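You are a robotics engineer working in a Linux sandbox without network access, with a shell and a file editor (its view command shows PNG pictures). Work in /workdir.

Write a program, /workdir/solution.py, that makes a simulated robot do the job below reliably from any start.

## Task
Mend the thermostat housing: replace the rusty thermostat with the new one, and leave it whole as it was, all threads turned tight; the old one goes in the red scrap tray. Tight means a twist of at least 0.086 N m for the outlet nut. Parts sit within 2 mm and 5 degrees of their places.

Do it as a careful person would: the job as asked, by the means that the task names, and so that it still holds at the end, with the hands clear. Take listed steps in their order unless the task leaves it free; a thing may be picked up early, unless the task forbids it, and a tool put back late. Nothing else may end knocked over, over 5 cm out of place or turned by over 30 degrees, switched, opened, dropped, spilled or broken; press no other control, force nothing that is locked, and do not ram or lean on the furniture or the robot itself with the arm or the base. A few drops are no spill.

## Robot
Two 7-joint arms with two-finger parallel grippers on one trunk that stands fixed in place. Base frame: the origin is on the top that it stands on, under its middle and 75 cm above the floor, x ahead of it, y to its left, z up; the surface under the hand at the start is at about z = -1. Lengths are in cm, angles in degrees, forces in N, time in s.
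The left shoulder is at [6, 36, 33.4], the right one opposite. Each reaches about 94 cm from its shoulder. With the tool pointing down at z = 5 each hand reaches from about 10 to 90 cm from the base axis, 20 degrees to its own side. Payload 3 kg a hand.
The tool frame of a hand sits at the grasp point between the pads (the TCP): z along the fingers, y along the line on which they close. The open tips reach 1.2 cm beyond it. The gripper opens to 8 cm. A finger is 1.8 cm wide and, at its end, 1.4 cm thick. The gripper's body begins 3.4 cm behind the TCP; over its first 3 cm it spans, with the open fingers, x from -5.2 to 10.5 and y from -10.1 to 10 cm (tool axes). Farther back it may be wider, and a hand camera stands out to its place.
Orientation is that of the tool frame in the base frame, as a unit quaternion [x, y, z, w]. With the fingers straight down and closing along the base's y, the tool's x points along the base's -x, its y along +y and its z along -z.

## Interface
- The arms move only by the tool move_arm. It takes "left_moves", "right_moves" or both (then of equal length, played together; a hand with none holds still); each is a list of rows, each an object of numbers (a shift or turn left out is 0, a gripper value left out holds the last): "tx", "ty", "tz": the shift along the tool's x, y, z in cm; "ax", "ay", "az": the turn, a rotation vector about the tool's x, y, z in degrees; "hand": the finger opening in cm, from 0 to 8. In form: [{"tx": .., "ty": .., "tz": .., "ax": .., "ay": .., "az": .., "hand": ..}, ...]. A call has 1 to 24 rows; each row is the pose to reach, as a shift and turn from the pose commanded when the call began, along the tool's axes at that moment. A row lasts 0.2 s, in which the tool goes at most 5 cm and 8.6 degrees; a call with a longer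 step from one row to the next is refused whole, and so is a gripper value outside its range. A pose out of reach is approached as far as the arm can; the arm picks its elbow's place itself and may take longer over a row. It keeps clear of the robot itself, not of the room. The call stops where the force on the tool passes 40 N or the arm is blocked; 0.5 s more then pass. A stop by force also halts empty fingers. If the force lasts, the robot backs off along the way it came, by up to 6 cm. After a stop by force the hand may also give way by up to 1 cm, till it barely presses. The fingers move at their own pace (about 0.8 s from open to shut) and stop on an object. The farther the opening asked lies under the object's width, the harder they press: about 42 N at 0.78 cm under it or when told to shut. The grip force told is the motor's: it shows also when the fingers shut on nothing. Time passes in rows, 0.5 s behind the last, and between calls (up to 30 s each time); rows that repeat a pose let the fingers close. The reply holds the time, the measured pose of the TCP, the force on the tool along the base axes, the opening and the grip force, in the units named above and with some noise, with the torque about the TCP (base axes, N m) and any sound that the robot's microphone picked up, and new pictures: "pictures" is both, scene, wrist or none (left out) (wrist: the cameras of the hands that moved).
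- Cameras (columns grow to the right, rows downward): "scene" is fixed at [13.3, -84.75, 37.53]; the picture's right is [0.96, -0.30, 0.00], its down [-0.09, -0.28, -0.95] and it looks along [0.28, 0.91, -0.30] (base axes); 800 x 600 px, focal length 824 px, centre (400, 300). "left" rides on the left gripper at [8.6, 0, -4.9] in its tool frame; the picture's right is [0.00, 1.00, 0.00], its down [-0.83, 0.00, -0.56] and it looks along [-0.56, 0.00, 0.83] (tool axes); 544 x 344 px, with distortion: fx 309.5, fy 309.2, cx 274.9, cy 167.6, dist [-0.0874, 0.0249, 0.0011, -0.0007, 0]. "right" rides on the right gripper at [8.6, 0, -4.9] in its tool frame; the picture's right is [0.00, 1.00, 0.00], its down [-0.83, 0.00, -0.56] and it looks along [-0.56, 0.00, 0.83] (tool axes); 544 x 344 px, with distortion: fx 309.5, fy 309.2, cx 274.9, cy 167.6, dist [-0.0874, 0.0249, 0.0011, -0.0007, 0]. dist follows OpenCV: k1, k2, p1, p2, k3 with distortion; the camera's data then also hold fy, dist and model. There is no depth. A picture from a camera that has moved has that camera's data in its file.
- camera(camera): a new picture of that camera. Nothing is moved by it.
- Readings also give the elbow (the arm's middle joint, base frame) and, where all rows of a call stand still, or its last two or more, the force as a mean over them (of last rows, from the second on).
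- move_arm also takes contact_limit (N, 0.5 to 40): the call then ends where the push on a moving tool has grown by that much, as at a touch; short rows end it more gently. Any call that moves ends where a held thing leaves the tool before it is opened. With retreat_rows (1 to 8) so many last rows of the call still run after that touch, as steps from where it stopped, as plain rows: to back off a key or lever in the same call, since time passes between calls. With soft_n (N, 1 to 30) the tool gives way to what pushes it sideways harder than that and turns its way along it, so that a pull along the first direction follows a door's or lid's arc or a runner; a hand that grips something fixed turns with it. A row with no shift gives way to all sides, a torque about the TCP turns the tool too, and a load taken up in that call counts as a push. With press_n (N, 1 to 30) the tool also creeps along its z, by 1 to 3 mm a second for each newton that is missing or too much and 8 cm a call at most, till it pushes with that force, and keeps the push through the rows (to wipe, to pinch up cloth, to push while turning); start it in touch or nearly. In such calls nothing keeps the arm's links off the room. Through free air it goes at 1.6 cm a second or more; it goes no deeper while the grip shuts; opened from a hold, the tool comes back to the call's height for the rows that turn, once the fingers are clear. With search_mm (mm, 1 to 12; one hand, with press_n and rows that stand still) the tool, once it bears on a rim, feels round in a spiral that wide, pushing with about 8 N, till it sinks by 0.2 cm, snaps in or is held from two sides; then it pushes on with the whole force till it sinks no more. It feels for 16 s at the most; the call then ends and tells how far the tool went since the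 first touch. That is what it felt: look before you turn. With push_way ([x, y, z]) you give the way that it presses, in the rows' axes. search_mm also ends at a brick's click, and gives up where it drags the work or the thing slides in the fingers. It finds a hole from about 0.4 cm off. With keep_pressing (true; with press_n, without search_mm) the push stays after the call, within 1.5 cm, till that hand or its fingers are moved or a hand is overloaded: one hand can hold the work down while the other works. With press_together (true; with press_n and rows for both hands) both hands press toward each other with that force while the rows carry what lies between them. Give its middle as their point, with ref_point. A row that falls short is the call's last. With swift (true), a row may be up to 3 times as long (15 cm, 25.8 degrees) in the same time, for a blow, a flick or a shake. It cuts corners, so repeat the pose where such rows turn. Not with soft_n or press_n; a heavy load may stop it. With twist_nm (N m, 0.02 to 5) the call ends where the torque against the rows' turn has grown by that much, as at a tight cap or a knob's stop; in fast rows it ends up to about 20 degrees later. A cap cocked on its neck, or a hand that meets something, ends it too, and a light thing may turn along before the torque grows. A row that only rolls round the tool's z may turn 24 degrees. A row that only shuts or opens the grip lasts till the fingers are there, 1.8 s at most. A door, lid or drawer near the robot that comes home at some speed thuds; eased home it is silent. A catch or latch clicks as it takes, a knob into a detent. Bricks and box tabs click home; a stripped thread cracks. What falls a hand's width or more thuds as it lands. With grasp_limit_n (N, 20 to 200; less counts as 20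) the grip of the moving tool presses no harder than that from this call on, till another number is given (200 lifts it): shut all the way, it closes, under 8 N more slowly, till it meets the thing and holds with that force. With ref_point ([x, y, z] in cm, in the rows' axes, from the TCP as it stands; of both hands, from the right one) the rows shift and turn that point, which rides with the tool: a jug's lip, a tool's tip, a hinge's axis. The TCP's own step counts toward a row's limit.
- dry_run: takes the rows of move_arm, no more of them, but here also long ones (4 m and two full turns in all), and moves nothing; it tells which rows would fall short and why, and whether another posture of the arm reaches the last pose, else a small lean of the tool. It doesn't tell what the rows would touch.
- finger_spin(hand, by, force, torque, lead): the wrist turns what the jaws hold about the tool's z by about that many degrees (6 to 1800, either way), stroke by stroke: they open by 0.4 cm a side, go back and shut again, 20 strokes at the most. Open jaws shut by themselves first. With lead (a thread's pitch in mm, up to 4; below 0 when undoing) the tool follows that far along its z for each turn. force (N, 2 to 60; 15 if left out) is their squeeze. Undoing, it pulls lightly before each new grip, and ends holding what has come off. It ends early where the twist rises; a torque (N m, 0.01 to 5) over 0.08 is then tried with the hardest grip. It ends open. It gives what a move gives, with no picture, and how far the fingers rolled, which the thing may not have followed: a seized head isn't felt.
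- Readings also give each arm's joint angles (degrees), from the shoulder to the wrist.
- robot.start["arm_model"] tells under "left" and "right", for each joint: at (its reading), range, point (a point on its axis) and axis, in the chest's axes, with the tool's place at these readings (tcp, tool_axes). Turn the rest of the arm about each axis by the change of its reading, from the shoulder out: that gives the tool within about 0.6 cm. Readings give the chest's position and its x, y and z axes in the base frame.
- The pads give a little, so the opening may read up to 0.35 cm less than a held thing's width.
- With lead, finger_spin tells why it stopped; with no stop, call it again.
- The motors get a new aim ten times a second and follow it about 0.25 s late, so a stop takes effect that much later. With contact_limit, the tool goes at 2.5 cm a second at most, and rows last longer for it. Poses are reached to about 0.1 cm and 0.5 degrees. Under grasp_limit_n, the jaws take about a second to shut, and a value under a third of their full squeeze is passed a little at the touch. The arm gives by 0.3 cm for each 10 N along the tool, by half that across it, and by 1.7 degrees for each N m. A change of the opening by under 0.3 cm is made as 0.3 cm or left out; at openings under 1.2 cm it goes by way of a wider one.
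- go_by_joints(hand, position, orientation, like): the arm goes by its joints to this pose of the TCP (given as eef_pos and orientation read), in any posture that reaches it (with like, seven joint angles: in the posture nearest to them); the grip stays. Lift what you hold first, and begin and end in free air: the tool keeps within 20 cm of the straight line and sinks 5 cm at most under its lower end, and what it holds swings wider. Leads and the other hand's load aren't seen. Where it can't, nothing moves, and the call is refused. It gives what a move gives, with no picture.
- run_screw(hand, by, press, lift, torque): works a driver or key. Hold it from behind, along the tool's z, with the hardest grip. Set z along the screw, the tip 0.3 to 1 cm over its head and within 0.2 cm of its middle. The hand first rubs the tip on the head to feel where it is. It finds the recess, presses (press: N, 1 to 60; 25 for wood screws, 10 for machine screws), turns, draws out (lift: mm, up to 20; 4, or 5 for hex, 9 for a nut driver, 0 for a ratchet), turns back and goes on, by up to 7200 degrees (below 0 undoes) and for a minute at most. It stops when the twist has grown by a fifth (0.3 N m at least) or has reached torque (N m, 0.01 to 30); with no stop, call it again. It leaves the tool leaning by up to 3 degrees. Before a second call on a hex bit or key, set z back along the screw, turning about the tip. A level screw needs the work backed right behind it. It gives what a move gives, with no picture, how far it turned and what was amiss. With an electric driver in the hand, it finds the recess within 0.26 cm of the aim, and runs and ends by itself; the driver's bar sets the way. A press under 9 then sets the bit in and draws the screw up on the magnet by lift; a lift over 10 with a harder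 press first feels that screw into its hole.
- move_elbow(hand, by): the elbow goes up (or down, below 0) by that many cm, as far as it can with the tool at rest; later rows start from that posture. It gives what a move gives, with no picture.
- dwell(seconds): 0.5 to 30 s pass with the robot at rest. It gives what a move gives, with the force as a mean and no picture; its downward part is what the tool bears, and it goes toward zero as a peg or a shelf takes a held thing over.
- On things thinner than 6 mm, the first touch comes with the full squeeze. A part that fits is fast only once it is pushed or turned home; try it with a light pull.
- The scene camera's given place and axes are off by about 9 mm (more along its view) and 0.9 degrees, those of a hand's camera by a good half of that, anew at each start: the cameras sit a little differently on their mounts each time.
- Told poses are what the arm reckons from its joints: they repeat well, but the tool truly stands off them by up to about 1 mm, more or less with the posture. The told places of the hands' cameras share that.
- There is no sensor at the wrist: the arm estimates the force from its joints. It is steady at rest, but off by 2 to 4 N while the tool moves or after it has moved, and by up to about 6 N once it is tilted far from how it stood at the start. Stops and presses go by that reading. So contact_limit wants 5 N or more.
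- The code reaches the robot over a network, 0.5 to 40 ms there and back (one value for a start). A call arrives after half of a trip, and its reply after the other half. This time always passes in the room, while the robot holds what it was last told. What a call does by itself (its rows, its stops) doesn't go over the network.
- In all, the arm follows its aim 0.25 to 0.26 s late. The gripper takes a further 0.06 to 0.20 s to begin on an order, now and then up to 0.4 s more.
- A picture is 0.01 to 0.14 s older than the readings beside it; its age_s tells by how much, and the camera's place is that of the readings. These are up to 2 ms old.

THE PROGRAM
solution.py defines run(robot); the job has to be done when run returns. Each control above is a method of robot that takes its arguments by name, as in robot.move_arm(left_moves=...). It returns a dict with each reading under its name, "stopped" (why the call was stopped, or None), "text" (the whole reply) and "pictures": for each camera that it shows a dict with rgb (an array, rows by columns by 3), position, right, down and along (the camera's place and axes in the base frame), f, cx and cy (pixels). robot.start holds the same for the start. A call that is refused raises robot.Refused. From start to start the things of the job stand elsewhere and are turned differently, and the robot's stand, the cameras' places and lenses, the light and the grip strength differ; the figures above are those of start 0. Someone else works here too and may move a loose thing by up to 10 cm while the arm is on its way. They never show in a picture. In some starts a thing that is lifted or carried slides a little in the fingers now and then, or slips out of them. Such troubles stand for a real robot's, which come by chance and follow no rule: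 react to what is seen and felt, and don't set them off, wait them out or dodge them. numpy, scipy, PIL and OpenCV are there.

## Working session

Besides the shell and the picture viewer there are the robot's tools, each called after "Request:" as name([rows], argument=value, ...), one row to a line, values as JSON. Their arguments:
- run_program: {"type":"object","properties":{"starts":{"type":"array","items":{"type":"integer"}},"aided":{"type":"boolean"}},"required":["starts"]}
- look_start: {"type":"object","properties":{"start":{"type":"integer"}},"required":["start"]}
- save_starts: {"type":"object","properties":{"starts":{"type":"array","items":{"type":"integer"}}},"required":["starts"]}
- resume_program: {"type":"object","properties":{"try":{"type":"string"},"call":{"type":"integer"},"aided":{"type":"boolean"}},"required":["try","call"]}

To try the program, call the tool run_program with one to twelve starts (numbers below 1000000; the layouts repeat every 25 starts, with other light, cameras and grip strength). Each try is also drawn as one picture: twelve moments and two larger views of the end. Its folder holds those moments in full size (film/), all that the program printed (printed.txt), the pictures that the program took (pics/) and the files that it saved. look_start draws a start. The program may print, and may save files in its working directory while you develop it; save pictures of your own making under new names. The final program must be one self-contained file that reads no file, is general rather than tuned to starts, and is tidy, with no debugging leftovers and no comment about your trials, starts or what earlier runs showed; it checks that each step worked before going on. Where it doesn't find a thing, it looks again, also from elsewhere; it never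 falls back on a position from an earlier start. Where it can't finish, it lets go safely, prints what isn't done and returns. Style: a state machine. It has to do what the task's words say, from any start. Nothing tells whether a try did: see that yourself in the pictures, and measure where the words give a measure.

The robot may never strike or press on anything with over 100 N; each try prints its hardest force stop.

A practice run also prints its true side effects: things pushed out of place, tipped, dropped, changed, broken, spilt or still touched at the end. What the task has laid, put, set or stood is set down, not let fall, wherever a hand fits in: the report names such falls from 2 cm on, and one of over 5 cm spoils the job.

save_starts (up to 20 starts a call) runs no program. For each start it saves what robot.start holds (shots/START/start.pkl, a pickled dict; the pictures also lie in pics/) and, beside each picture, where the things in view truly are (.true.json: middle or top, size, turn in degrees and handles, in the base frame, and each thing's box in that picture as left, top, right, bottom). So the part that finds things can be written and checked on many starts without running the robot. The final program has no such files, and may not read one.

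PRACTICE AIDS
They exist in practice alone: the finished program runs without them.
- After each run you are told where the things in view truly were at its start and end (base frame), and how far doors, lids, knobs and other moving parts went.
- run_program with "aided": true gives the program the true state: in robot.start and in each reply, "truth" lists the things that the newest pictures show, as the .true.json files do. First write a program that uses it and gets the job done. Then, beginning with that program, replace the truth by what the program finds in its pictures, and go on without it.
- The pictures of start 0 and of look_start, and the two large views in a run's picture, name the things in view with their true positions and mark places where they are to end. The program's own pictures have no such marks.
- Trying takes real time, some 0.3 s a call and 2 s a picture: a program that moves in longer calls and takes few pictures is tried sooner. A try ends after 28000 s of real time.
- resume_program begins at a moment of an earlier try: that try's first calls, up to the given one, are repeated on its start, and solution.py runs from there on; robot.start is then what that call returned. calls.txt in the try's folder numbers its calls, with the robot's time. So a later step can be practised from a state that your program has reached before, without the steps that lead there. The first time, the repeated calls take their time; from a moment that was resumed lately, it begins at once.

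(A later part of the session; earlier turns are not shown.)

```bash
cd /workdir && cat src/d_solid.py src/e_parts.py src/f_see.py
```

```text
# ---------------------------------------------------------------- the things' shapes

def frame_at(position, yaw=0.0):
    frame = np.eye(4)
    frame[:3, :3], frame[:3, 3] = turn_z(yaw), position
    return frame


def nudge(change):
    """The frame of a shift and a rotation vector in radians."""
    frame = frame_at(change[:3])
    frame[:3, :3] = Rotation.from_rotvec(change[3:]).as_matrix()
    return frame


def carried(frame, points):
    return points @ frame[:3, :3].T + frame[:3, 3]


def within(frame, points):
    return (points - frame[:3, 3]) @ frame[:3, :3]


def angle_between(frame, other):
    return np.degrees(np.arccos(np.clip((np.trace(frame[:3, :3].T @ other[:3, :3]) - 1) / 2, -1, 1)))


class Solid:
    """A convex piece of one paint. Only the outline of a crisp one is measured."""

    def __init__(self, paint, corners, crisp=True):
        self.paint, self.corners, self.crisp = paint, np.asarray(corners, float), crisp
        self.faces = np.unique(ConvexHull(self.corners).equations.round(5), axis=0)
        self.centre = self.corners.mean(0)
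        self.radius = np.linalg.norm(self.corners - self.centre, axis=1).max()

    def hit(self, origin, rays):
        """How far each unit ray goes before it meets the solid."""
        lengths = np.full(len(rays), np.inf)
        toward = self.centre - origin
        near = rays @ toward > np.sqrt(max(toward @ toward - self.radius ** 2, 0))
        if near.any():
            slope = rays[near] @ self.faces[:, :3].T + 1e-12
            reach = -(self.faces[:, :3] @ origin + self.faces[:, 3]) / slope
            enter, leave = np.where(slope < 0, reach, 0).max(1), np.where(slope > 0, reach, np.inf).min(1)
            lengths[near] = np.where(enter < leave, enter, np.inf)
        return lengths


def rings(profile, sides):
    around = heading(np.arange(sides) * 360 / sides)
    return np.concatenate([np.column_stack([radius * around, np.full(sides, z)]) for radius, z in profile])


def post(paint, *profile, at=(0, 0), sides=24, crisp=True):
    """An upright solid from (radius, height) pairs."""
    return Solid(paint, rings(profile, sides) + (*at, 0), crisp)


def spout(paint, *profile, angle, height, crisp=True):
    """A level solid from (radius, distance from the middle) pairs."""
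    return Solid(paint, carried(frame_at((0, 0, height), angle), rings(profile, 16)[:, [2, 1, 0]]), crisp)


def block(paint, xs, ys, zs, crisp=True):
    return Solid(paint, [(x, y, z) for x in xs for y in ys for z in zs], crisp)


BULK_WAYS = np.vstack([rings(heading(np.array([0, 27, 60])), 8), (0, 0, 1)])

# How high over a thing's bottom the fingertips stand, how wide it is there, how far the jaws open, and the yaws that fit.
Grip = namedtuple('Grip', 'tips width opening yaws', defaults=[range(0, 360, 20)])


class Thing:
    """Something rigid, the parts that it bears, and the frame in which it was last known to be."""

    def __init__(self, name, solids, frame=None, period=360, grip=None):
        self.name, self.own_solids, self.frame, self.period, self.grip = name, solids, frame, period, grip
        self.bear({})

    def bear(self, parts):
        """From now on it bears these parts, each in a frame relative to its own."""
        self.parts = parts
        self.solids = self.own_solids + [Solid(solid.paint, carried(frame, solid.corners), solid.crisp)
                                         for part, frame in parts.items() for solid in part.solids]
        self.corners = np.vstack([solid.corners for solid in self.solids])
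        self.radius = np.linalg.norm(self.corners[:, :2], axis=1).max()
        self.bulk = (self.corners @ BULK_WAYS.T).max(0)

    def distance(self, points):
        """Roughly how far the points are from it."""
        local = within(self.frame, points)
        distances = np.linalg.norm(local, axis=-1) - self.bulk.max()
        near = distances < 12
        distances[near] = (local[near] @ BULK_WAYS.T - self.bulk).max(-1)
        return distances

    @property
    def alike_all_round(self):
        return self.period <= 60

    @property
    def top(self):
        return carried(self.frame, self.corners)[:, 2].max()

    @property
    def place(self):
        return self.frame[:3, 3]

    @property
    def yaw(self):
        return bearing(self.frame[:, 0])

    @property
    def lean(self):
        return np.degrees(np.arccos(np.clip(self.frame[2, 2], -1, 1)))


def first_hits(things, origin, targets):
    """For the rays toward the targets: the solids that they may meet, which one each meets (-1: none), and where."""
    rays = targets - origin
    rays /= np.linalg.norm(rays, axis=1, keepdims=True)
    solids, lengths = [], [np.full(len(rays), 1e6)]
    for thing in things:
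        local = within(thing.frame, origin), rays @ thing.frame[:3, :3]
        solids += thing.solids
        lengths += [solid.hit(*local) for solid in thing.solids]
    return solids, np.argmin(lengths, 0) - 1, origin + np.min(lengths, 0)[:, None] * rays


STUD_ANGLES = np.array([0.0, 120.0, 240.0])
STUDS = 5.0 * heading(STUD_ANGLES)
THERMOSTAT_SEAT, OUTLET_SEAT, NUT_SEAT, STUD_TOP = 2.2, 5.2, 7.2, 8.3
PITCH, THREAD_FLATS = 0.125, 36
TRAY_FLOOR = 0.4
NUT_PINCH, NUT_SLACK = 1.1, 1.85
ROUND = 1


def webs(paint, zs):
    corners = block(paint, (3.3, 4.3), (-0.3, 0.3), zs).corners
    return [Solid(paint, corners @ turn_z(angle).T, crisp=False) for angle in STUD_ANGLES]


def thermostat_solids(metal, rubber):
    return [post(metal, (1.4, 0), (1.4, 2.6), crisp=False), post(rubber, (2.7, 2.6), (2.7, 2.83), sides=36),
            post(metal, (2.37, 2.83), (2.37, 2.85), sides=36), post(metal, (1.0, 2.83), (1.0, 3.9), (0.82, 4.1))]


def finger_solids(gap):
    solids = []
    for ys in np.outer([1, -1], gap / 2 + np.array([0, 0.4, 0.94, 1.43, 2.2])):
        solids += [block('black', (-0.87, 0.87), ys[:2], (-3, 1), crisp=False),
                   block('black', (-0.87, 0.87), ys[1:3], (-3, 1)), block('grey', (-0.87, 0.87), ys[2:4], (-0.6, 1)),
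                   block('grey', (-1, 1), ys[2::2], (-3, -0.6), crisp=False)]
    return solids


HOUSING = [block('black', (-4.4, 6.1), (-6.4, 6.4), (0, 0.6), crisp=False),
           block('grey', (-4.5, 6.2), (-6.5, 6.5), (0.6, 0.65)), post('grey', (3.47, 0.65), (3.47, 5.2), sides=36),
           spout('grey', (1.41, 3), (1.41, 7.5), angle=180, height=2.8),
           spout('grey', (0.9, 3), (0.9, 8), angle=-60, height=2.8),
           spout('brass', (1.0, 3.3), (1.0, 4.6), angle=60, height=2.8, crisp=False),
           spout('green', (0.75, 4.6), (0.75, 6.62), angle=60, height=2.8), *webs('grey', (0.65, 4.8)),
           *(post('grey', (0.92, 0.65), (0.92, 5.2), at=stud) for stud in STUDS),
           *(post('grey', (0.39, 5.2), (0.39, 8.1), (0.26, STUD_TOP), at=stud, sides=16) for stud in STUDS)]
OUTLET = [post('black', (3.49, 0), (3.49, 0.6), sides=36), post('black', (2.45, 0.6), (2.45, 1.7)),
          post('black', (1.6, 1.7), (1.6, 5.5)), post('black', (1.71, 5.5), (1.59, 6)), *webs('black', (0, 1.2)),
          *(post('black', (0.92, 0), (0.92, 2), at=stud) for stud in STUDS)]
NUT = [post('brass', (0.8, 0), (0.85, 0.12)),
       Solid('brass', np.vstack([rings([(0.75, 0.12), (0.75, 1.0)], 6), rings([(0.62, 1.1)], 18)]))]
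TRAY = [Solid('red', np.vstack([rings([(0.6, 0), (1.2, 3)], 12) + (x, y, 0) for x in (-6.3, 6.3) for y in (-4.3, 4.3)]))]
LEAFLET = [Solid('plain', [(x, y, z) for y in (-21, 21) for x, z in ((0, 0), (0.3, 0), (13.6, 26.5))]),
           block('plain', (0.3, 19.3), (-21, 21), (0, 0.3), crisp=False)]


# ---------------------------------------------------------------- seeing

# Mean and spread of log(red / green), log(blue / green) and log brightness, each relative to the blue table top.
PAINTS = {
    'table': ((0.0, 0.0, -0.1), (0.06, 0.055, 0.5)),
    'grey': ((0.20, -0.24, 0.45), (0.06, 0.07, 0.40)),
    'black': ((0.19, -0.20, -0.9), (0.08, 0.09, 0.45)),
    'brass': ((0.38, -0.85, 0.25), (0.08, 0.22, 0.5)),
    'rust': ((0.75, -0.7, -0.15), (0.18, 0.2, 0.5)),
    'green': ((-0.85, -0.85, 0.0), (0.35, 0.25, 0.5)),
    'red': ((1.4, -0.25, -0.4), (0.35, 0.15, 0.55))}
MIXES = {'plain': {'grey': 1, 'black': 1}, 'rubber': {'grey': 0.5, 'black': 1}, 'brown': {'rust': 1, 'brass': 1}}
MOUNT_LEEWAY = np.array([0.4, 0.4, 0.8, 0.008, 0.008, 0.008])


class Picture:
    """A hand camera's picture, with the odds of each paint at each pixel."""

    def __init__(self, shot, arm, body):
        self.arm = arm
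        self.told = frame_at(shot['position'])
        self.told[:3, :3] = np.column_stack([shot['right'], shot['down'], shot['along']])
        self.focus, self.centre = np.array([shot['f'], shot['fy']]), np.array([shot['cx'], shot['cy']])
        self.distortion = shot['dist']
        self.fingers = Thing('fingers', finger_solids(arm.gap), arm.frame)
        self.rgb = cv2.GaussianBlur(np.float32(shot['rgb']), (0, 0), 0.7)
        red, green, blue = np.moveaxis(np.log(self.rgb + 4), 2, 0)
        colour = np.stack([red - green, blue - green, (red + green + blue) / 3], -1)
        known = arm.table_colour
        blueness = np.percentile((blue - red)[green > 3.5], 88) if known is None else known[1] - known[0]
        bluish = (blue - red > blueness - 0.15) & (green > 3.5)
        if known is None or bluish.mean() > 0.03:
            arm.table_colour = np.median(colour[bluish], 0)
        colour -= arm.table_colour
        odds = [(1 + (((colour - np.float32(mean)) / np.float32(spread)) ** 2).sum(2) / 8) ** -5.5 / np.prod(spread)
                for mean, spread in PAINTS.values()]
        self.odds = dict(zip(PAINTS, np.float32(odds / (sum(odds) + 1e-3))))
        for mix, shares in MIXES.items():
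            self.odds[mix] = sum(share * self.odds[paint] for paint, share in shares.items())
        self.clear = np.ones(self.rgb.shape[:2], np.float32)
        ball = rings([(0.5, -1), (1.1, -0.4), (1.1, 0.4), (0.5, 1)], 8)
        for a, b, radius in body:
            self.hide(np.vstack([a + radius * ball, b + radius * ball]))
        self.beside_robot = self.clear > 0
        for solid in self.fingers.solids:
            self.hide(carried(arm.frame, solid.corners * (1, 1, 1.3)))

    def hide(self, corners):
        corners = corners[within(self.frame, corners)[:, 2] > 1]
        if len(corners):
            cv2.fillConvexPoly(self.clear, cv2.convexHull(np.int32(self.pixels(corners))), 0)

    def hide_thing(self, thing):
        for solid in thing.solids:
            self.hide(carried(thing.frame, solid.corners))

    @property
    def frame(self):
        return self.told @ nudge(self.arm.mount)

    def pixels(self, points):
        local = within(self.frame, points)
        x, y = np.moveaxis(local[..., :2] / np.maximum(local[..., 2:], 0.1), -1, 0)
        k1, k2, p1, p2, _ = self.distortion
        r2 = np.minimum(x * x + y * y, 2)
        scale = 1 + k1 * r2 + k2 * r2 * r2 + 2 * (p1 * np.clip(y, -2, 2) + p2 * np.clip(x, -2, 2))
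        return np.stack([x * scale + p2 * r2, y * scale + p1 * r2], -1) * self.focus + self.centre

    def shows(self, points, margin=4):
        pixels = self.pixels(points)
        inside = np.clip(pixels, margin, np.subtract(self.rgb.shape[1::-1], 1 + margin))
        return (pixels == inside).all(-1) & self.beside_robot[np.int32(inside[..., 1]), np.int32(inside[..., 0])]

    def outline(self, thing, others, spacing):
        """Points on a thing's visible outline, the step of one pixel outward at each, and the paint inside."""
        camera = self.frame
        points, steps, owners = [np.zeros((0, 3))], [np.zeros((0, 3))], []
        for index, solid in enumerate(thing.solids):
            corners = carried(thing.frame, solid.corners)
            local = within(camera, corners)
            if not solid.crisp or local[:, 2].min() < 0.5:
                continue
            flat = local[:, :2] / local[:, 2:] * self.focus
            hull = cv2.convexHull(np.float32(flat), returnPoints=False)[:, 0]
            after = np.roll(hull, -1)
            lengths = np.minimum(np.linalg.norm(flat[after] - flat[hull], axis=1), 600)
            along = np.interp(np.arange(0.5, lengths.sum(), spacing), np.r_[0, lengths.cumsum()], range(len(hull) + 1))
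            edge = along.astype(int)
            tangents = corners[after[edge]] - corners[hull[edge]]
            found = corners[hull[edge]] + (along - edge)[:, None] * tangents
            outward = np.cross(tangents, found - camera[:3, 3])
            size = within(camera, found)[:, 2:] / self.focus[0]
            points.append(found)
            steps.append(size * outward / np.linalg.norm(outward, axis=1, keepdims=True))
            owners += [index] * len(found)
        points, steps, owners = np.concatenate(points), np.concatenate(steps), np.array(owners, int)
        seen = self.shows(points)
        points, steps, owners = points[seen], steps[seen], owners[seen]
        targets = np.concatenate([points + offset * steps for offset in (-0.5, 0.5, 2.5)])
        solids, met, _ = first_hits([thing, *others], camera[:3, 3], targets)
        paints = np.array([solid.paint for solid in solids] + [''])
        inner, outer, beyond = met.reshape(3, -1)
        keep = (inner == owners) & (paints[outer] != paints[owners]) & (paints[beyond] == paints[outer])
        return points[keep], steps[keep], paints[owners[keep]]

    def edges(self, points, steps, paints, reach):
        """How many pixels outward of each outline point the picture has its edge, and how sure that is."""
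        offsets = np.arange(-reach - 3, reach + 4)
        where = np.float32(self.pixels(points[:, None] + offsets[:, None] * steps[:, None]))
        colours = cv2.remap(self.rgb, where, None, cv2.INTER_LINEAR, borderMode=cv2.BORDER_REPLICATE)
        odds = np.zeros(where.shape[:2])
        for paint in set(paints):
            odds[paints == paint] = cv2.remap(self.odds[paint], where[paints == paint], None, cv2.INTER_LINEAR)
        slope = np.linalg.norm(colours[:, 3:-1] - colours[:, 1:-3], axis=2)
        before, here, after = slope[:, :-2], slope[:, 1:-1], slope[:, 2:]
        inside, outside = np.maximum(odds[:, :-6], odds[:, 1:-5]), np.minimum(odds[:, 5:-1], odds[:, 6:])
        sure = (here > before) * (here >= after) * here / (here + 10) * np.clip(1.5 * (inside - outside), 0, 1)
        best = np.arange(len(points)), np.argmax(sure / (1 + (offsets[3:-3] / reach) ** 2), 1)
        shift = 0.5 * (after - before)[best] / np.maximum((2 * here - before - after)[best], 1e-3)
        return offsets[3:-3][best[1]] + np.clip(shift, -0.5, 0.5), sure[best]


def levers(frame, points, ways):
    """How far the points go along their ways for each shift and turn of a frame that carries them."""
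    ways = ways @ frame[:3, :3]
    return np.hstack([ways, np.cross(within(frame, points), ways)])


def align(pictures, thing, others, freedom, yaw=0.0, calibrate=False, reaches=(10, 6, 4, 3, 2)):
    """Move a thing till its outline lies on the pictures' edges. Returns the share that does.

    The freedom is how far it may shift and turn, along level axes at the yaw. Calibrating also moves the camera.
    """
    arm = pictures[0].arm
    frame, pivot = thing.frame, frame_at(thing.place, yaw)
    leeway = np.r_[freedom[:3], np.radians(freedom[3:]), MOUNT_LEEWAY * calibrate]
    change, share = np.r_[np.zeros(6), arm.mount * calibrate], 0.0
    for reach in reaches:
        rows, misses, weights, slack = [], [], [], []
        for picture in pictures:
            jobs = [(thing, [*others, picture.fingers], 1)] + [(picture.fingers, [], 0)] * calibrate
            for measured, hiding, moves in jobs:
                points, steps, paints = picture.outline(measured, hiding, 3.0)
                if len(points):
                    miss, sure = picture.edges(points, steps, paints, reach)
                    gain = steps / (steps ** 2).sum(1, keepdims=True)
                    rows.append(np.hstack([moves * levers(pivot, points, gain), -levers(picture.frame, points, gain)]))
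                    misses.append(miss)
                    weights.append(sure)
                    slack.append(1.0 + 0.04 * np.linalg.norm(gain, axis=1))
        if sum(map(len, rows)) < 10:
            return 0.0
        rows, misses, weights = np.concatenate(rows), np.concatenate(misses), np.concatenate(weights)
        wanted, scaled, left = misses + rows @ change, rows * leeway, misses
        for scale in reach * np.array([1, 0.5, 0.3, 0.3]):
            weighted = scaled.T * weights / (1 + (left / scale) ** 2) ** 2 / 2.0
            change = leeway * np.linalg.solve(weighted @ scaled + np.eye(12), weighted @ wanted)
            left = wanted - rows @ change
        share = np.mean((abs(left) < np.concatenate(slack)) & (weights > 0.15))
        thing.frame = pivot @ nudge(change[:6]) @ np.linalg.inv(pivot) @ frame
        if calibrate:
            arm.mount = change[6:]
    return share


def plan_view(pictures, points, paints):
    """The odds of each paint at a grid of points, over all the pictures that show them."""
    total, count = [0.015] * len(paints), 0.1
    for picture in pictures:
        where = np.float32(picture.pixels(points))
        shown = cv2.remap(picture.clear, where, None, cv2.INTER_NEAREST)
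        total = [known + shown * cv2.remap(picture.odds[paint], where, None, cv2.INTER_LINEAR)
                 for known, paint in zip(total, paints)]
        count = count + shown
    return [known / count for known in total]


def probes(thing, eye, ground):
    """Points on a thing and on the ground round it as seen from the eye, and their paints."""
    corners = carried(thing.frame, thing.corners)
    floor = corners[:, 2].min()
    shadow = (eye + (corners - eye) * (eye[2] - floor) / (eye[2] - corners[:, 2:]))[:, :2]
    margin = 0.16 * np.ptp(shadow, axis=0)
    xs, ys = np.linspace(shadow.min(0) - margin, shadow.max(0) + margin, 30).T
    targets = np.stack([*np.meshgrid(xs, ys), np.full((30, 30), floor)], -1).reshape(-1, 3)
    solids, met, points = first_hits([thing], eye, targets)
    away, nearest = ndimage.distance_transform_edt(met.reshape(30, 30) < 0, return_indices=True)
    heights = points.reshape(30, 30, 3)[tuple(nearest)].reshape(-1, 3)[:, 2:]
    keep = (away.ravel() < 3.2) & (away.ravel() != 1)
    points = eye + (targets - eye) * (eye[2] - heights) / (eye[2] - floor)
    return points[keep], [solids[index].paint if index >= 0 else ground for index in met[keep]]


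def likely_frames(pictures, thing, frames, span, cell, ground, count):
    """The best matches of a thing's paints among the frames, each shifted by up to span in x and y."""
    centre = frames[0][:3, 3]
    eye = pictures[0].frame[:3, 3] if len(pictures) == 1 else centre + (0, 0, 200)
    sets = [probes(Thing(thing.name, thing.solids, frame), eye, ground) for frame in frames]
    sets = [(np.int32(np.round((points - centre) / (cell, cell, 2 * cell))), paints) for points, paints in sets]
    pad = max(abs(cells[:, :2]).max() for cells, _ in sets)
    half = np.int32(np.divide(span, cell))
    grid = np.stack(np.meshgrid(*(cell * np.arange(-n - pad, n + pad + 1) for n in half), 0, indexing='ij'), -1)
    wanted = {(level, paint) for cells, paints in sets for level, paint in zip(cells[:, 2], paints)}
    layers = {}
    for level in {level for level, _ in wanted}:
        keys = [key for key in wanted if key[0] == level]
        points = grid[:, :, 0] + centre + (0, 0, 2 * cell * level)
        layers.update(zip(keys, plan_view(pictures, points, [paint for _, paint in keys])))
    scores = []
    for cells, paints in sets:
        sums = {paint: np.zeros(2 * half + 1, np.float32) for paint in set(paints)}
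        for (i, j, level), paint in zip(cells + (pad, pad, 0), paints):
            sums[paint] += layers[level, paint][i:i + 2 * half[0] + 1, j:j + 2 * half[1] + 1]
        scores.append(np.average([np.log(0.05 + total / paints.count(paint)) for paint, total in sums.items()], 0,
                                 [min(paints.count(paint), 8) for paint in sums]))
    scores, found = np.array(scores), []
    for _ in range(count):
        k, i, j = np.unravel_index(scores.argmax(), scores.shape)
        found.append((np.exp(scores[k, i, j]), frame_at((*cell * ((i, j) - half), 0)) @ frames[k]))
        for layer, frame in zip(scores, frames):
            if angle_between(frame, frames[k]) < 35:
                cv2.circle(layer, (int(j), int(i)), int(0.6 * thing.radius / cell), -9, -1)
    return found


def spot(pictures, thing, frames, span, others, count, rise=0.0):
    """Put a thing where its paints and its outline match best, but not on one of its kind. Returns how well they do."""
    cell, results = 0.25 * thing.radius ** 0.5, []
    for score, thing.frame in likely_frames(pictures, thing, frames, span, cell, 'table', count):
        if not results or score > 0.7 * results[0][1]:
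            share = align(pictures, thing, others, (2, 2, rise, 0, 0, 10), reaches=(10, 6, 4, 3))
            if not any(other.name == thing.name and np.linalg.norm(other.place - thing.place) < 1 for other in others):
                results.append((share * score, score, thing.frame))
    match, _, thing.frame = max(results, key=lambda result: result[0], default=(0, 0, frames[0]))
    return match


def seat_camera(pictures):
    """Find roughly how the camera sits on its mount, from the fingers that it shows."""
    arm, fingers = pictures[0].arm, pictures[0].fingers
    shifts = np.mgrid[-1.4:1.5:0.1, -1.4:1.5:0.1, -2.4:2.5:0.15].reshape(3, -1).T
    points, steps, paints = pictures[0].outline(fingers, [], 12)
    scores = np.zeros(len(shifts))
    for point, step, paint in zip(points, steps, paints):
        moved = point - shifts @ pictures[0].frame[:3, :3].T
        where = np.float32(pictures[0].pixels(np.stack([moved - 3 * step, moved + 3 * step])))
        for picture in pictures:
            inside, outside = cv2.remap(picture.odds[paint], where, None, cv2.INTER_LINEAR, None, cv2.BORDER_REPLICATE)
            scores += inside * (1.2 - outside)
    arm.mount = np.r_[arm.mount[:3] + shifts[scores.argmax()], np.zeros(3)]
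```

```bash
cd /workdir && cat src/g_bench.py; cat dev/off.py dev/v.py dev/z.py; cat dev/p2.py
```

```text
# ---------------------------------------------------------------- getting about and finding things

# Joint angles from where an arm begins its work to where it waits; it swings folded up, clear of the walls.
SWING = np.array([[60, -22, 0, 135, 0, 67, 0], [20, -35, 0, 150, 0, 65, 0],
                  [-80, -35, 0, 150, 0, 65, 0], [-90, 0, 0, 110, 0, 70, 0.0]])
READY, ASIDE = SWING[0], SWING[-1]
HUB = np.array([26.0, 0.0, 24.0])
FARTHEST_X = 56.0
TABLE_CELLS = np.stack(np.meshgrid(np.arange(0.0, FARTHEST_X), np.arange(-60.0, 61), indexing='ij'), -1)
# What a way costs: beginning it afresh, changing arms for it, a way that is hard to go, and one that cannot be gone.
FRESH_START, CHANGE_OF_ARMS, AWKWARD, HOPELESS = 5.0, 15.0, 20.0, 100.0


def routes(start, tasks, heights):
    """Ways from a pose through each task's poses: up, across straight or by the hub, turning either way, and down."""
    options = []
    short_turn = wrap(tasks[:, 0, 3] - start[3])
    for turn in (short_turn, short_turn - np.copysign(360, short_turn)):
        work = tasks.copy()
        work[..., 3] += (start[3] + turn - tasks[:, 0, 3])[:, None]
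        first = np.tile(start, (len(tasks), 1, 1))
        straight = np.linspace(first[:, 0], work[:, 0], 5, axis=1)
        straight[..., 2] = np.maximum(straight[..., 2], heights[:, None])
        detour = straight[:, [0, 0, 2, 4, 4]]
        detour[:, 1:4, :3] = HUB
        options += [np.concatenate([first, across, work], 1) for across in (straight, detour)]
    return np.stack(options)


def shortfall(margins, least, wanted):
    """The cost of the narrowest margin along each way."""
    margin = margins.min(1)
    return HOPELESS * (margin < least) + AWKWARD * np.clip((wanted - margin) / (wanted - least), 0, 2) ** 2


def view_tasks(place, yaws, heights):
    """Poses from which the hand camera shows a place."""
    return np.array([[[*(place[:2] - heading(yaw) * (slope * (height + 5) - 8.6)), place[2] + height, yaw, 0]]
                     for height in heights for slope in (0.6, 0.85) for yaw in yaws])


class Bench:
    """The things on the table, and the arms that move among them."""

    def __init__(self, robot, things):
        self.robot, self.things = robot, list(things)
        self.arms = [Arm(robot, side) for side in SIDES]
        self.arm = None
        self.table, self.bare = -0.5, None
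        self.held, self.hold = None, None

    def other(self, arm):
        return self.arms[1 - self.arms.index(arm)]

    def host(self, part):
        """The thing that bears a part, or the part itself."""
        return next((thing for thing in self.things if part in thing.parts), part)

    def frame(self, part):
        host = self.host(part)
        return part.frame if host is part else host.frame @ host.parts[part]

    def around(self, thing):
        return [other for other in [*self.things, self.held] if other not in (thing, None)]

    def crossing_heights(self, start, ends):
        """How high the tool has to go so that its load and its body pass over what stands near each straight way."""
        hang, width = 2.5, 9.0
        if self.held:
            load = carried(self.arm.frame @ self.hold, self.held.corners) - self.arm.position
            hang, width = 1.0 - load[:, 2].min(), np.linalg.norm(load[:, :2], axis=1).max() + 3.5
        ways = np.linspace(start[:3], ends[:, :3], 24) * (1, 1, 0) + (0, 0, self.table + 2)
        heights = np.full(len(ends), self.table + hang + 0.5)
        for thing in self.things:
            if thing.top < HUB[2]:
                distance = thing.distance(ways).min(0)
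                heights = np.maximum(heights, thing.top + np.select([distance < width, distance < 15], [hang, 0], -99))
        return heights

    def rate(self, arm, tasks, opening=3.0, spare=None, afresh=True):
        """The best way for an arm through each task, and what it costs. The spare thing is meant to be touched."""
        joints, others = (READY, ASIDE) if afresh else (arm.joints, self.other(arm).joints)
        start = pose_of(link_frames(READY, arm.side)[7]) if afresh else arm.pose
        options = routes(start, tasks, self.crossing_heights(start, tasks[:, 0]))
        ways = options.reshape(-1, *options.shape[2:])
        poses = np.linspace(ways[:, :-1], ways[:, 1:], 5, axis=2)[:, :, 1:].reshape(len(ways), -1, 5)
        track, short = roll_out(joints, poses, arm.side)
        poses, track, short = poses[:, 3:], track[:, 3:], short[:, 3:]
        own, centres = self_clearance(track, arm.side, others)
        fingers = np.array([(0, side * (opening / 2 + y), z) for side in (-1, 1) for y, z in ((0.6, -0.4), (1.3, -2))])
        tips = poses[:, :, None, :3] + np.einsum('...ij,nj->...ni', tool_axes(poses), fingers)
        room = (np.minimum(centres[..., 2] - self.table, FARTHEST_X - centres[..., 0]) - ARM_BALLS[:, 4]).min(-1)
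        centres, radii = np.concatenate([centres, tips], 2), np.r_[ARM_BALLS[:, 4], [1.3] * len(fingers)]
        for thing in self.things:
            if thing is not spare:
                room = np.minimum(room, (thing.distance(centres) - radii).min(-1))
        play = np.minimum(track - JOINT_LOW, JOINT_HIGH - track).min(-1)
        costs = (shortfall(own, 0.5, 6) + shortfall(room, 0.3, 3) + shortfall(play, 1.5, 12)
                 + HOPELESS * (short.max(1) > 1) + (abs(np.diff(ways, axis=1)).sum(1) * (2, 2, 2, 1, 2)).sum(1) / 100)
        if self.held:
            costs += (ways[:, :, 2].max(1) - ways[:, -1, 2]) / 2
        costs = costs.reshape(len(options), -1)
        return costs.min(0), options[costs.argmin(0), range(len(tasks))]

    def approach(self, tasks, opening=None, spare=None, extra=lambda arm: 0.0):
        """Bring a hand above the first pose of the easiest task. Returns which task that is."""
        @cache
        def rated(arm, afresh):
            costs, ways = self.rate(arm, np.array(tasks), opening or self.arm.gap + 1, spare, afresh)
            return costs + extra(arm), ways

        options = [(self.arm, False, 0), (self.arm, True, FRESH_START)]
        options += [] if self.held else [(self.other(self.arm), True, CHANGE_OF_ARMS)]
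        if rated(self.arm, False)[0].min() > FRESH_START:
            options.sort(key=lambda option: rated(*option[:2])[0].min() + option[2])
        for arm, afresh, _ in options[:1] + [option for option in options[1:] if option[1]]:
            costs, ways = rated(arm, afresh)
            if afresh and costs.min() < HOPELESS:
                self.take_up(arm)
            for index in np.argsort(costs)[:24]:
                if costs[index] < HOPELESS and arm.reaches(ways[index][1:]):
                    arm.move(ways[index][1], step=2.5)
                    arm.move(*ways[index][2:6], opening=None if self.held else opening, step=2.0 if self.held else 4.0)
                    return index
        raise OutOfReach('no hand gets there')

    def withdraw(self):
        """Lift the working hand clear of everything, into the posture from which it begins."""
        arm = self.arm
        ready = pose_of(link_frames(READY, arm.side)[7])
        _, (way,) = self.rate(arm, np.array([[ready]]), afresh=False)
        arm.move(way[1], step=2.5)
        arm.play(subdivide(way[1:], 4.0, 7.5))
        arm.take_posture(READY)

    def take_up(self, arm):
        """Let this arm work, with the other one out of its way."""
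        way_in = SWING[-2::-1] if self.arm else [READY]
        if self.arm:
            self.withdraw()
        if arm is not self.arm:
            self.arm = None
            for joints in SWING[1:]:
                self.other(arm).take_posture(joints)
            for joints in way_in:
                arm.take_posture(joints)
            self.arm = arm

    def look(self, arm=None):
        arm = arm or self.arm
        other = self.other(arm)
        body = MAST_CAPSULES + placed_capsules(arm.joints, arm.side, 3) + placed_capsules(other.joints, other.side)
        picture = Picture(self.robot.camera(camera=arm.side)['pictures'][arm.side], arm, body)
        if self.held:
            self.held.frame = arm.frame @ self.hold
            picture.hide_thing(self.held)
        return picture

    def sees(self, thing, picture):
        """Bring a thing's frame up to date from a picture. Returns whether the picture shows it."""
        before, others = thing.frame, self.around(thing)
        if align([picture], thing, others, (0.7, 0.7, 0, 0, 0, 5)) > 0.45:
            return True
        frames = [frame_at(before[:3, 3], yaw) @ frame_at(-before[:3, 3]) @ before
                  for yaw in np.arange(0, thing.period, 10) - thing.period // 20 * 10]
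        if spot([picture], thing, frames, (18, 18), others, count=8) > 0.25:
            if align([picture], thing, others, (0.7, 0.7, 0, 0, 0, 5)) > 0.5:
                return True
        thing.frame = before
        return False

    def find(self, thing):
        """Look for a thing, from elsewhere if need be. Returns whether it was in view, where it was thought to be."""
        before, place = thing.frame, thing.place
        if self.sees(thing, self.look()):
            return np.linalg.norm(thing.place - place) < 1.5
        elsewhere = sorted(((x, y, place[2]) for x in (12, 30) for y in (-40, -20, 0, 20, 40)),
                           key=lambda guess: np.linalg.norm(guess - place))
        for guess, yaw in [(place, 130), (place, 60), (place, 200), *product(elsewhere, (70, 180))]:
            thing.frame = frame_at(guess - place) @ before
            with suppress(OutOfReach):
                self.approach(view_tasks(thing.place, -self.arm.sign * (yaw + np.arange(-40, 41, 20)), (22, 32)))
                if self.sees(thing, self.look()):
                    return False
        thing.frame = before
        raise Trouble(f'the {thing.name} is not to be seen')

    def calibrate(self, thing):
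        """Measure the camera's mount from views all round a thing; the first camera also measures the table's height."""
        arm, pictures, places = self.arm, [], []
        for yaw, opening in ((50, 7.0), (130, 4.0), (210, 1.5)):
            yaws = -arm.sign * (yaw + np.arange(-30, 31, 15))
            tasks = view_tasks(thing.place + (0, 0, 4), yaws, (10, 14, 20, 28))
            with suppress(OutOfReach):
                self.approach(tasks, opening, thing, lambda other: tasks[:, 0, 2] - 13 + HOPELESS * (other is not arm))
                arm.jaws(opening)
                picture = self.look()
                if self.sees(thing, picture):
                    pictures.append(picture)
                    places.append(thing.place)
        if len(places) < 2 or np.ptp(places, axis=0).max() > 1.5:
            self.find(thing)
            raise Trouble(f'the {thing.name} was not seen in one place from two sides')
        freedom = 1, 1, not self.other(arm).calibrated, 0, 0, 5
        if align(pictures, thing, self.around(thing), freedom, calibrate=True, reaches=(10, 6, 4, 3, 2, 2)) < 0.45:
            raise Trouble(f'the views of the {thing.name} do not agree')
        arm.calibrated = True

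    def set_table(self, height):
        """All the things stand on a table of this height."""
        self.table = height
        for thing in self.things:
            thing.frame = frame_at((*thing.place[:2], height), thing.yaw)

    def cells(self):
        return np.dstack([TABLE_CELLS, np.full(TABLE_CELLS.shape[:2], self.table)])

    def map_table(self, pictures):
        """Note which cells are bare table top, but for the parts that stand on it."""
        bare = [plan_view([picture], self.cells(), ['table'])[0] > 0.5 for picture in pictures]
        parts = [thing.distance(self.cells()) < 1.5 for thing in self.things if thing.grip]
        self.bare = ndimage.binary_closing(np.any(bare + parts, 0))

    def free_places(self, thing, margin, near, count):
        """Places apart from each other where a thing can stand on the table, the nearest first."""
        cells = self.cells()
        room = np.min([ndimage.distance_transform_edt(self.bare)]
                      + [other.distance(cells) for other in self.things if other is not thing], 0)
        cells, places = cells[room > thing.radius + margin], []
        while len(cells) and len(places) < count:
            places.append(cells[np.linalg.norm(cells[:, :2] - near[:2], axis=1).argmin()])
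            cells = cells[np.linalg.norm(cells - places[-1], axis=1) > 3]
        if not places:
            raise Trouble(f'there is no room for the {thing.name}')
        return places
import pickle, sys, time, glob, json
sys.path.insert(0,'/workdir')
from mont import mont
for _f in sorted(glob.glob('/workdir/src/*.py')): exec(compile(open(_f).read(),_f,'exec'))
np.set_printoptions(precision=2,suppress=True,linewidth=200)
NUT_IN_JAWS = np.array([[-1, 0, 0, 0], [0, 1, 0, 0], [0, 0, -1, 1.5], [0, 0, 0, 1.0]])
class FakeRobot:
    class Refused(Exception): pass
    def __init__(s):
        s.start={'stopped':None}
        for side in SIDES:
            T=link_frames(READY,side)[7]
            s.start.update({side+'_eef_pos':T[:3,3],side+'_orientation':Rotation.from_matrix(T[:3,:3]).as_quat(),side+'_joint angles':READY,side+'_finger_gap':8,side+'_wrist_force':[0,0,0],side+'_ft_torque':[0,0,0]})
def run_dir(run): return sorted(glob.glob(f'/workdir/runs/{run}'))[-1]
def looks(run): return pickle.load(open(run_dir(run)+'/looks.pkl','rb'))
def fresh(name):
    J=Job(FakeRobot()); t=next(t for t in [J.housing,J.outlet,J.old,J.new,J.tray,J.leaflet,*J.nuts] if t.name==name); t.bear({}); return t
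def look(run,n):
    L=looks(run); k=int(np.argmin([abs(l['n']-n) for l in L])); l=L[k]; f=sorted((f for f in glob.glob(run_dir(run)+'/pics/*.png') if '/000_' not in f),key=lambda f:int(f.split('/')[-1].split('_')[0]))[k][:-4]
    shot=json.load(open(f+'.json')); shot['rgb']=cv2.imread(f+'.png')[...,::-1]
    arm=Arm(FakeRobot(),l['side']); arm.frame,arm.gap,arm.mount,arm.table_colour=l['frame'],l['gap'],l['mount'],l['colour']
    body=MAST_CAPSULES+[c for q,s in zip(l['joints'],SIDES) for c in placed_capsules(q,s,3 if s==l['side'] else 7)]
    T=[]
    for name,fr,parts in l['things']:
        t=fresh(name); t.frame=fr; t.bear({fresh(a):b for a,b in parts})
        if fr is not None: T.append(t)
    return Picture(shot,arm,body),T,l
class Loader(pickle.Unpickler):
    def persistent_load(s,i): return FakeRobot() if i=='robot' else globals()[i]
def ck(run,n): return Loader(open(f'{run_dir(run)}/ck{n}.pkl','rb')).load()[0]
COL=dict(table=(160,80,20),grey=(170,170,170),black=(20,20,20),brass=(0,220,255),rust=(20,70,140),green=(0,200,0),red=(0,0,220))
def classes(p): return np.uint8(sum(p.odds[k][...,None]*np.array(COL[k]) for k in COL))
def draw(p,things,k=1.5,reach=3):
    im=cv2.resize(np.uint8(np.clip((p.rgb[...,::-1]/255)**0.8*255,0,255)),None,fx=k,fy=k,interpolation=cv2.INTER_CUBIC)
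    A=[*things,p.fingers]
    for t in A:
        pts,st,pa=p.outline(t,[o for o in A if o is not t],4.0)
        if len(pts):
            m,s=p.edges(pts,st,pa,reach)
            for u,mi,si in zip(p.pixels(pts),m,s):
                cv2.circle(im,tuple(np.int32(np.round(((u+.5)*k-.5)*8))),10 if k>1.5 else 6,(0,255,0) if si>.15 and abs(mi)<1.2 else (0,0,255) if si>.15 else (255,0,255),-1,cv2.LINE_AA,3)
    return im
# v.py cols width run:n[c|r] ...
exec(open('/workdir/dev/off.py').read())
ims=[];lab=[]
for a in sys.argv[3:]:
    if ':' in a: run,a=a.split(':')
    p,T,l=look(run,int(a.rstrip('cr'))); lab.append(f"{run[4:]} {l['n']}")
    ims.append(classes(p) if a[-1]=='c' else np.uint8(p.rgb[...,::-1]).copy() if a[-1]=='r' else draw(p,T,int(sys.argv[2])/544))
    if a[-1]=='c': print(l['n'],l['colour'],p.arm.table_colour)
mont(ims,'/workdir/view/m.png',int(sys.argv[1]),int(sys.argv[2]),lab)
# z.py cols run:n ...   zoom on the fingertips
exec(open('/workdir/dev/off.py').read())
ims=[];lab=[]
for a in sys.argv[2:]:
    if ':' in a: run,a=a.split(':')
    p,T,l=look(run,int(a.rstrip('cr'))); lab.append(f"{run[4:]} {l['n']}")
    k=4; im=draw(p,T,k) if a[-1]!='r' else cv2.resize(np.uint8(np.clip((p.rgb[...,::-1]/255)**0.7*255,0,255)),None,fx=k,fy=k,interpolation=cv2.INTER_CUBIC)
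    u,v=np.int32(p.pixels(carried(p.arm.frame,np.array([0,0,1.1])))*k)
    ims.append(im[max(v-160,0):v+160,u-200:u+200].copy())
mont(ims,'/workdir/view/m.png',int(sys.argv[1]),400,lab)
def run(robot):
    global P
    P = Proxy(robot)
    a = Arm(P, 'left')
    p = a.pose.copy()
    def tr():
        r = robot.camera(camera='left')
        return [(t['yaw']) for t in r.get('truth', []) if ('nut' in t['name'] and np.linalg.norm(t['centre'][:2] - p[:2]) < 1) or 'hous' in t['name']]
    for F in (0, 20, 25, 32, 200):
        a.move(turned(p, 20), opening=1.85); a.move(p)
        if F: a.jaws(0, F); a.move(raised(p, -0.6 - 0.3 * (F > 30)), step=0.21)
        o = [f'[{a.mean_twist():.2f}]', a.reply['left_grasp_force'], tr()]
        for k in range(7):
            a.play([turned(a.pose, -3)]); o.append(f'{a.gap:.2f}/{a.twist:.2f}')
        T = []
        for k in range(5): a.read(robot.dwell(seconds=0.5)); T.append(a.twist)
        o += [T, tr()]
        a.jaws(1.85); o.append(f'open {a.twist:.2f}')
        a.move(raised(a.pose, p[2] - a.pose[2]))
        print(F, *o)
```

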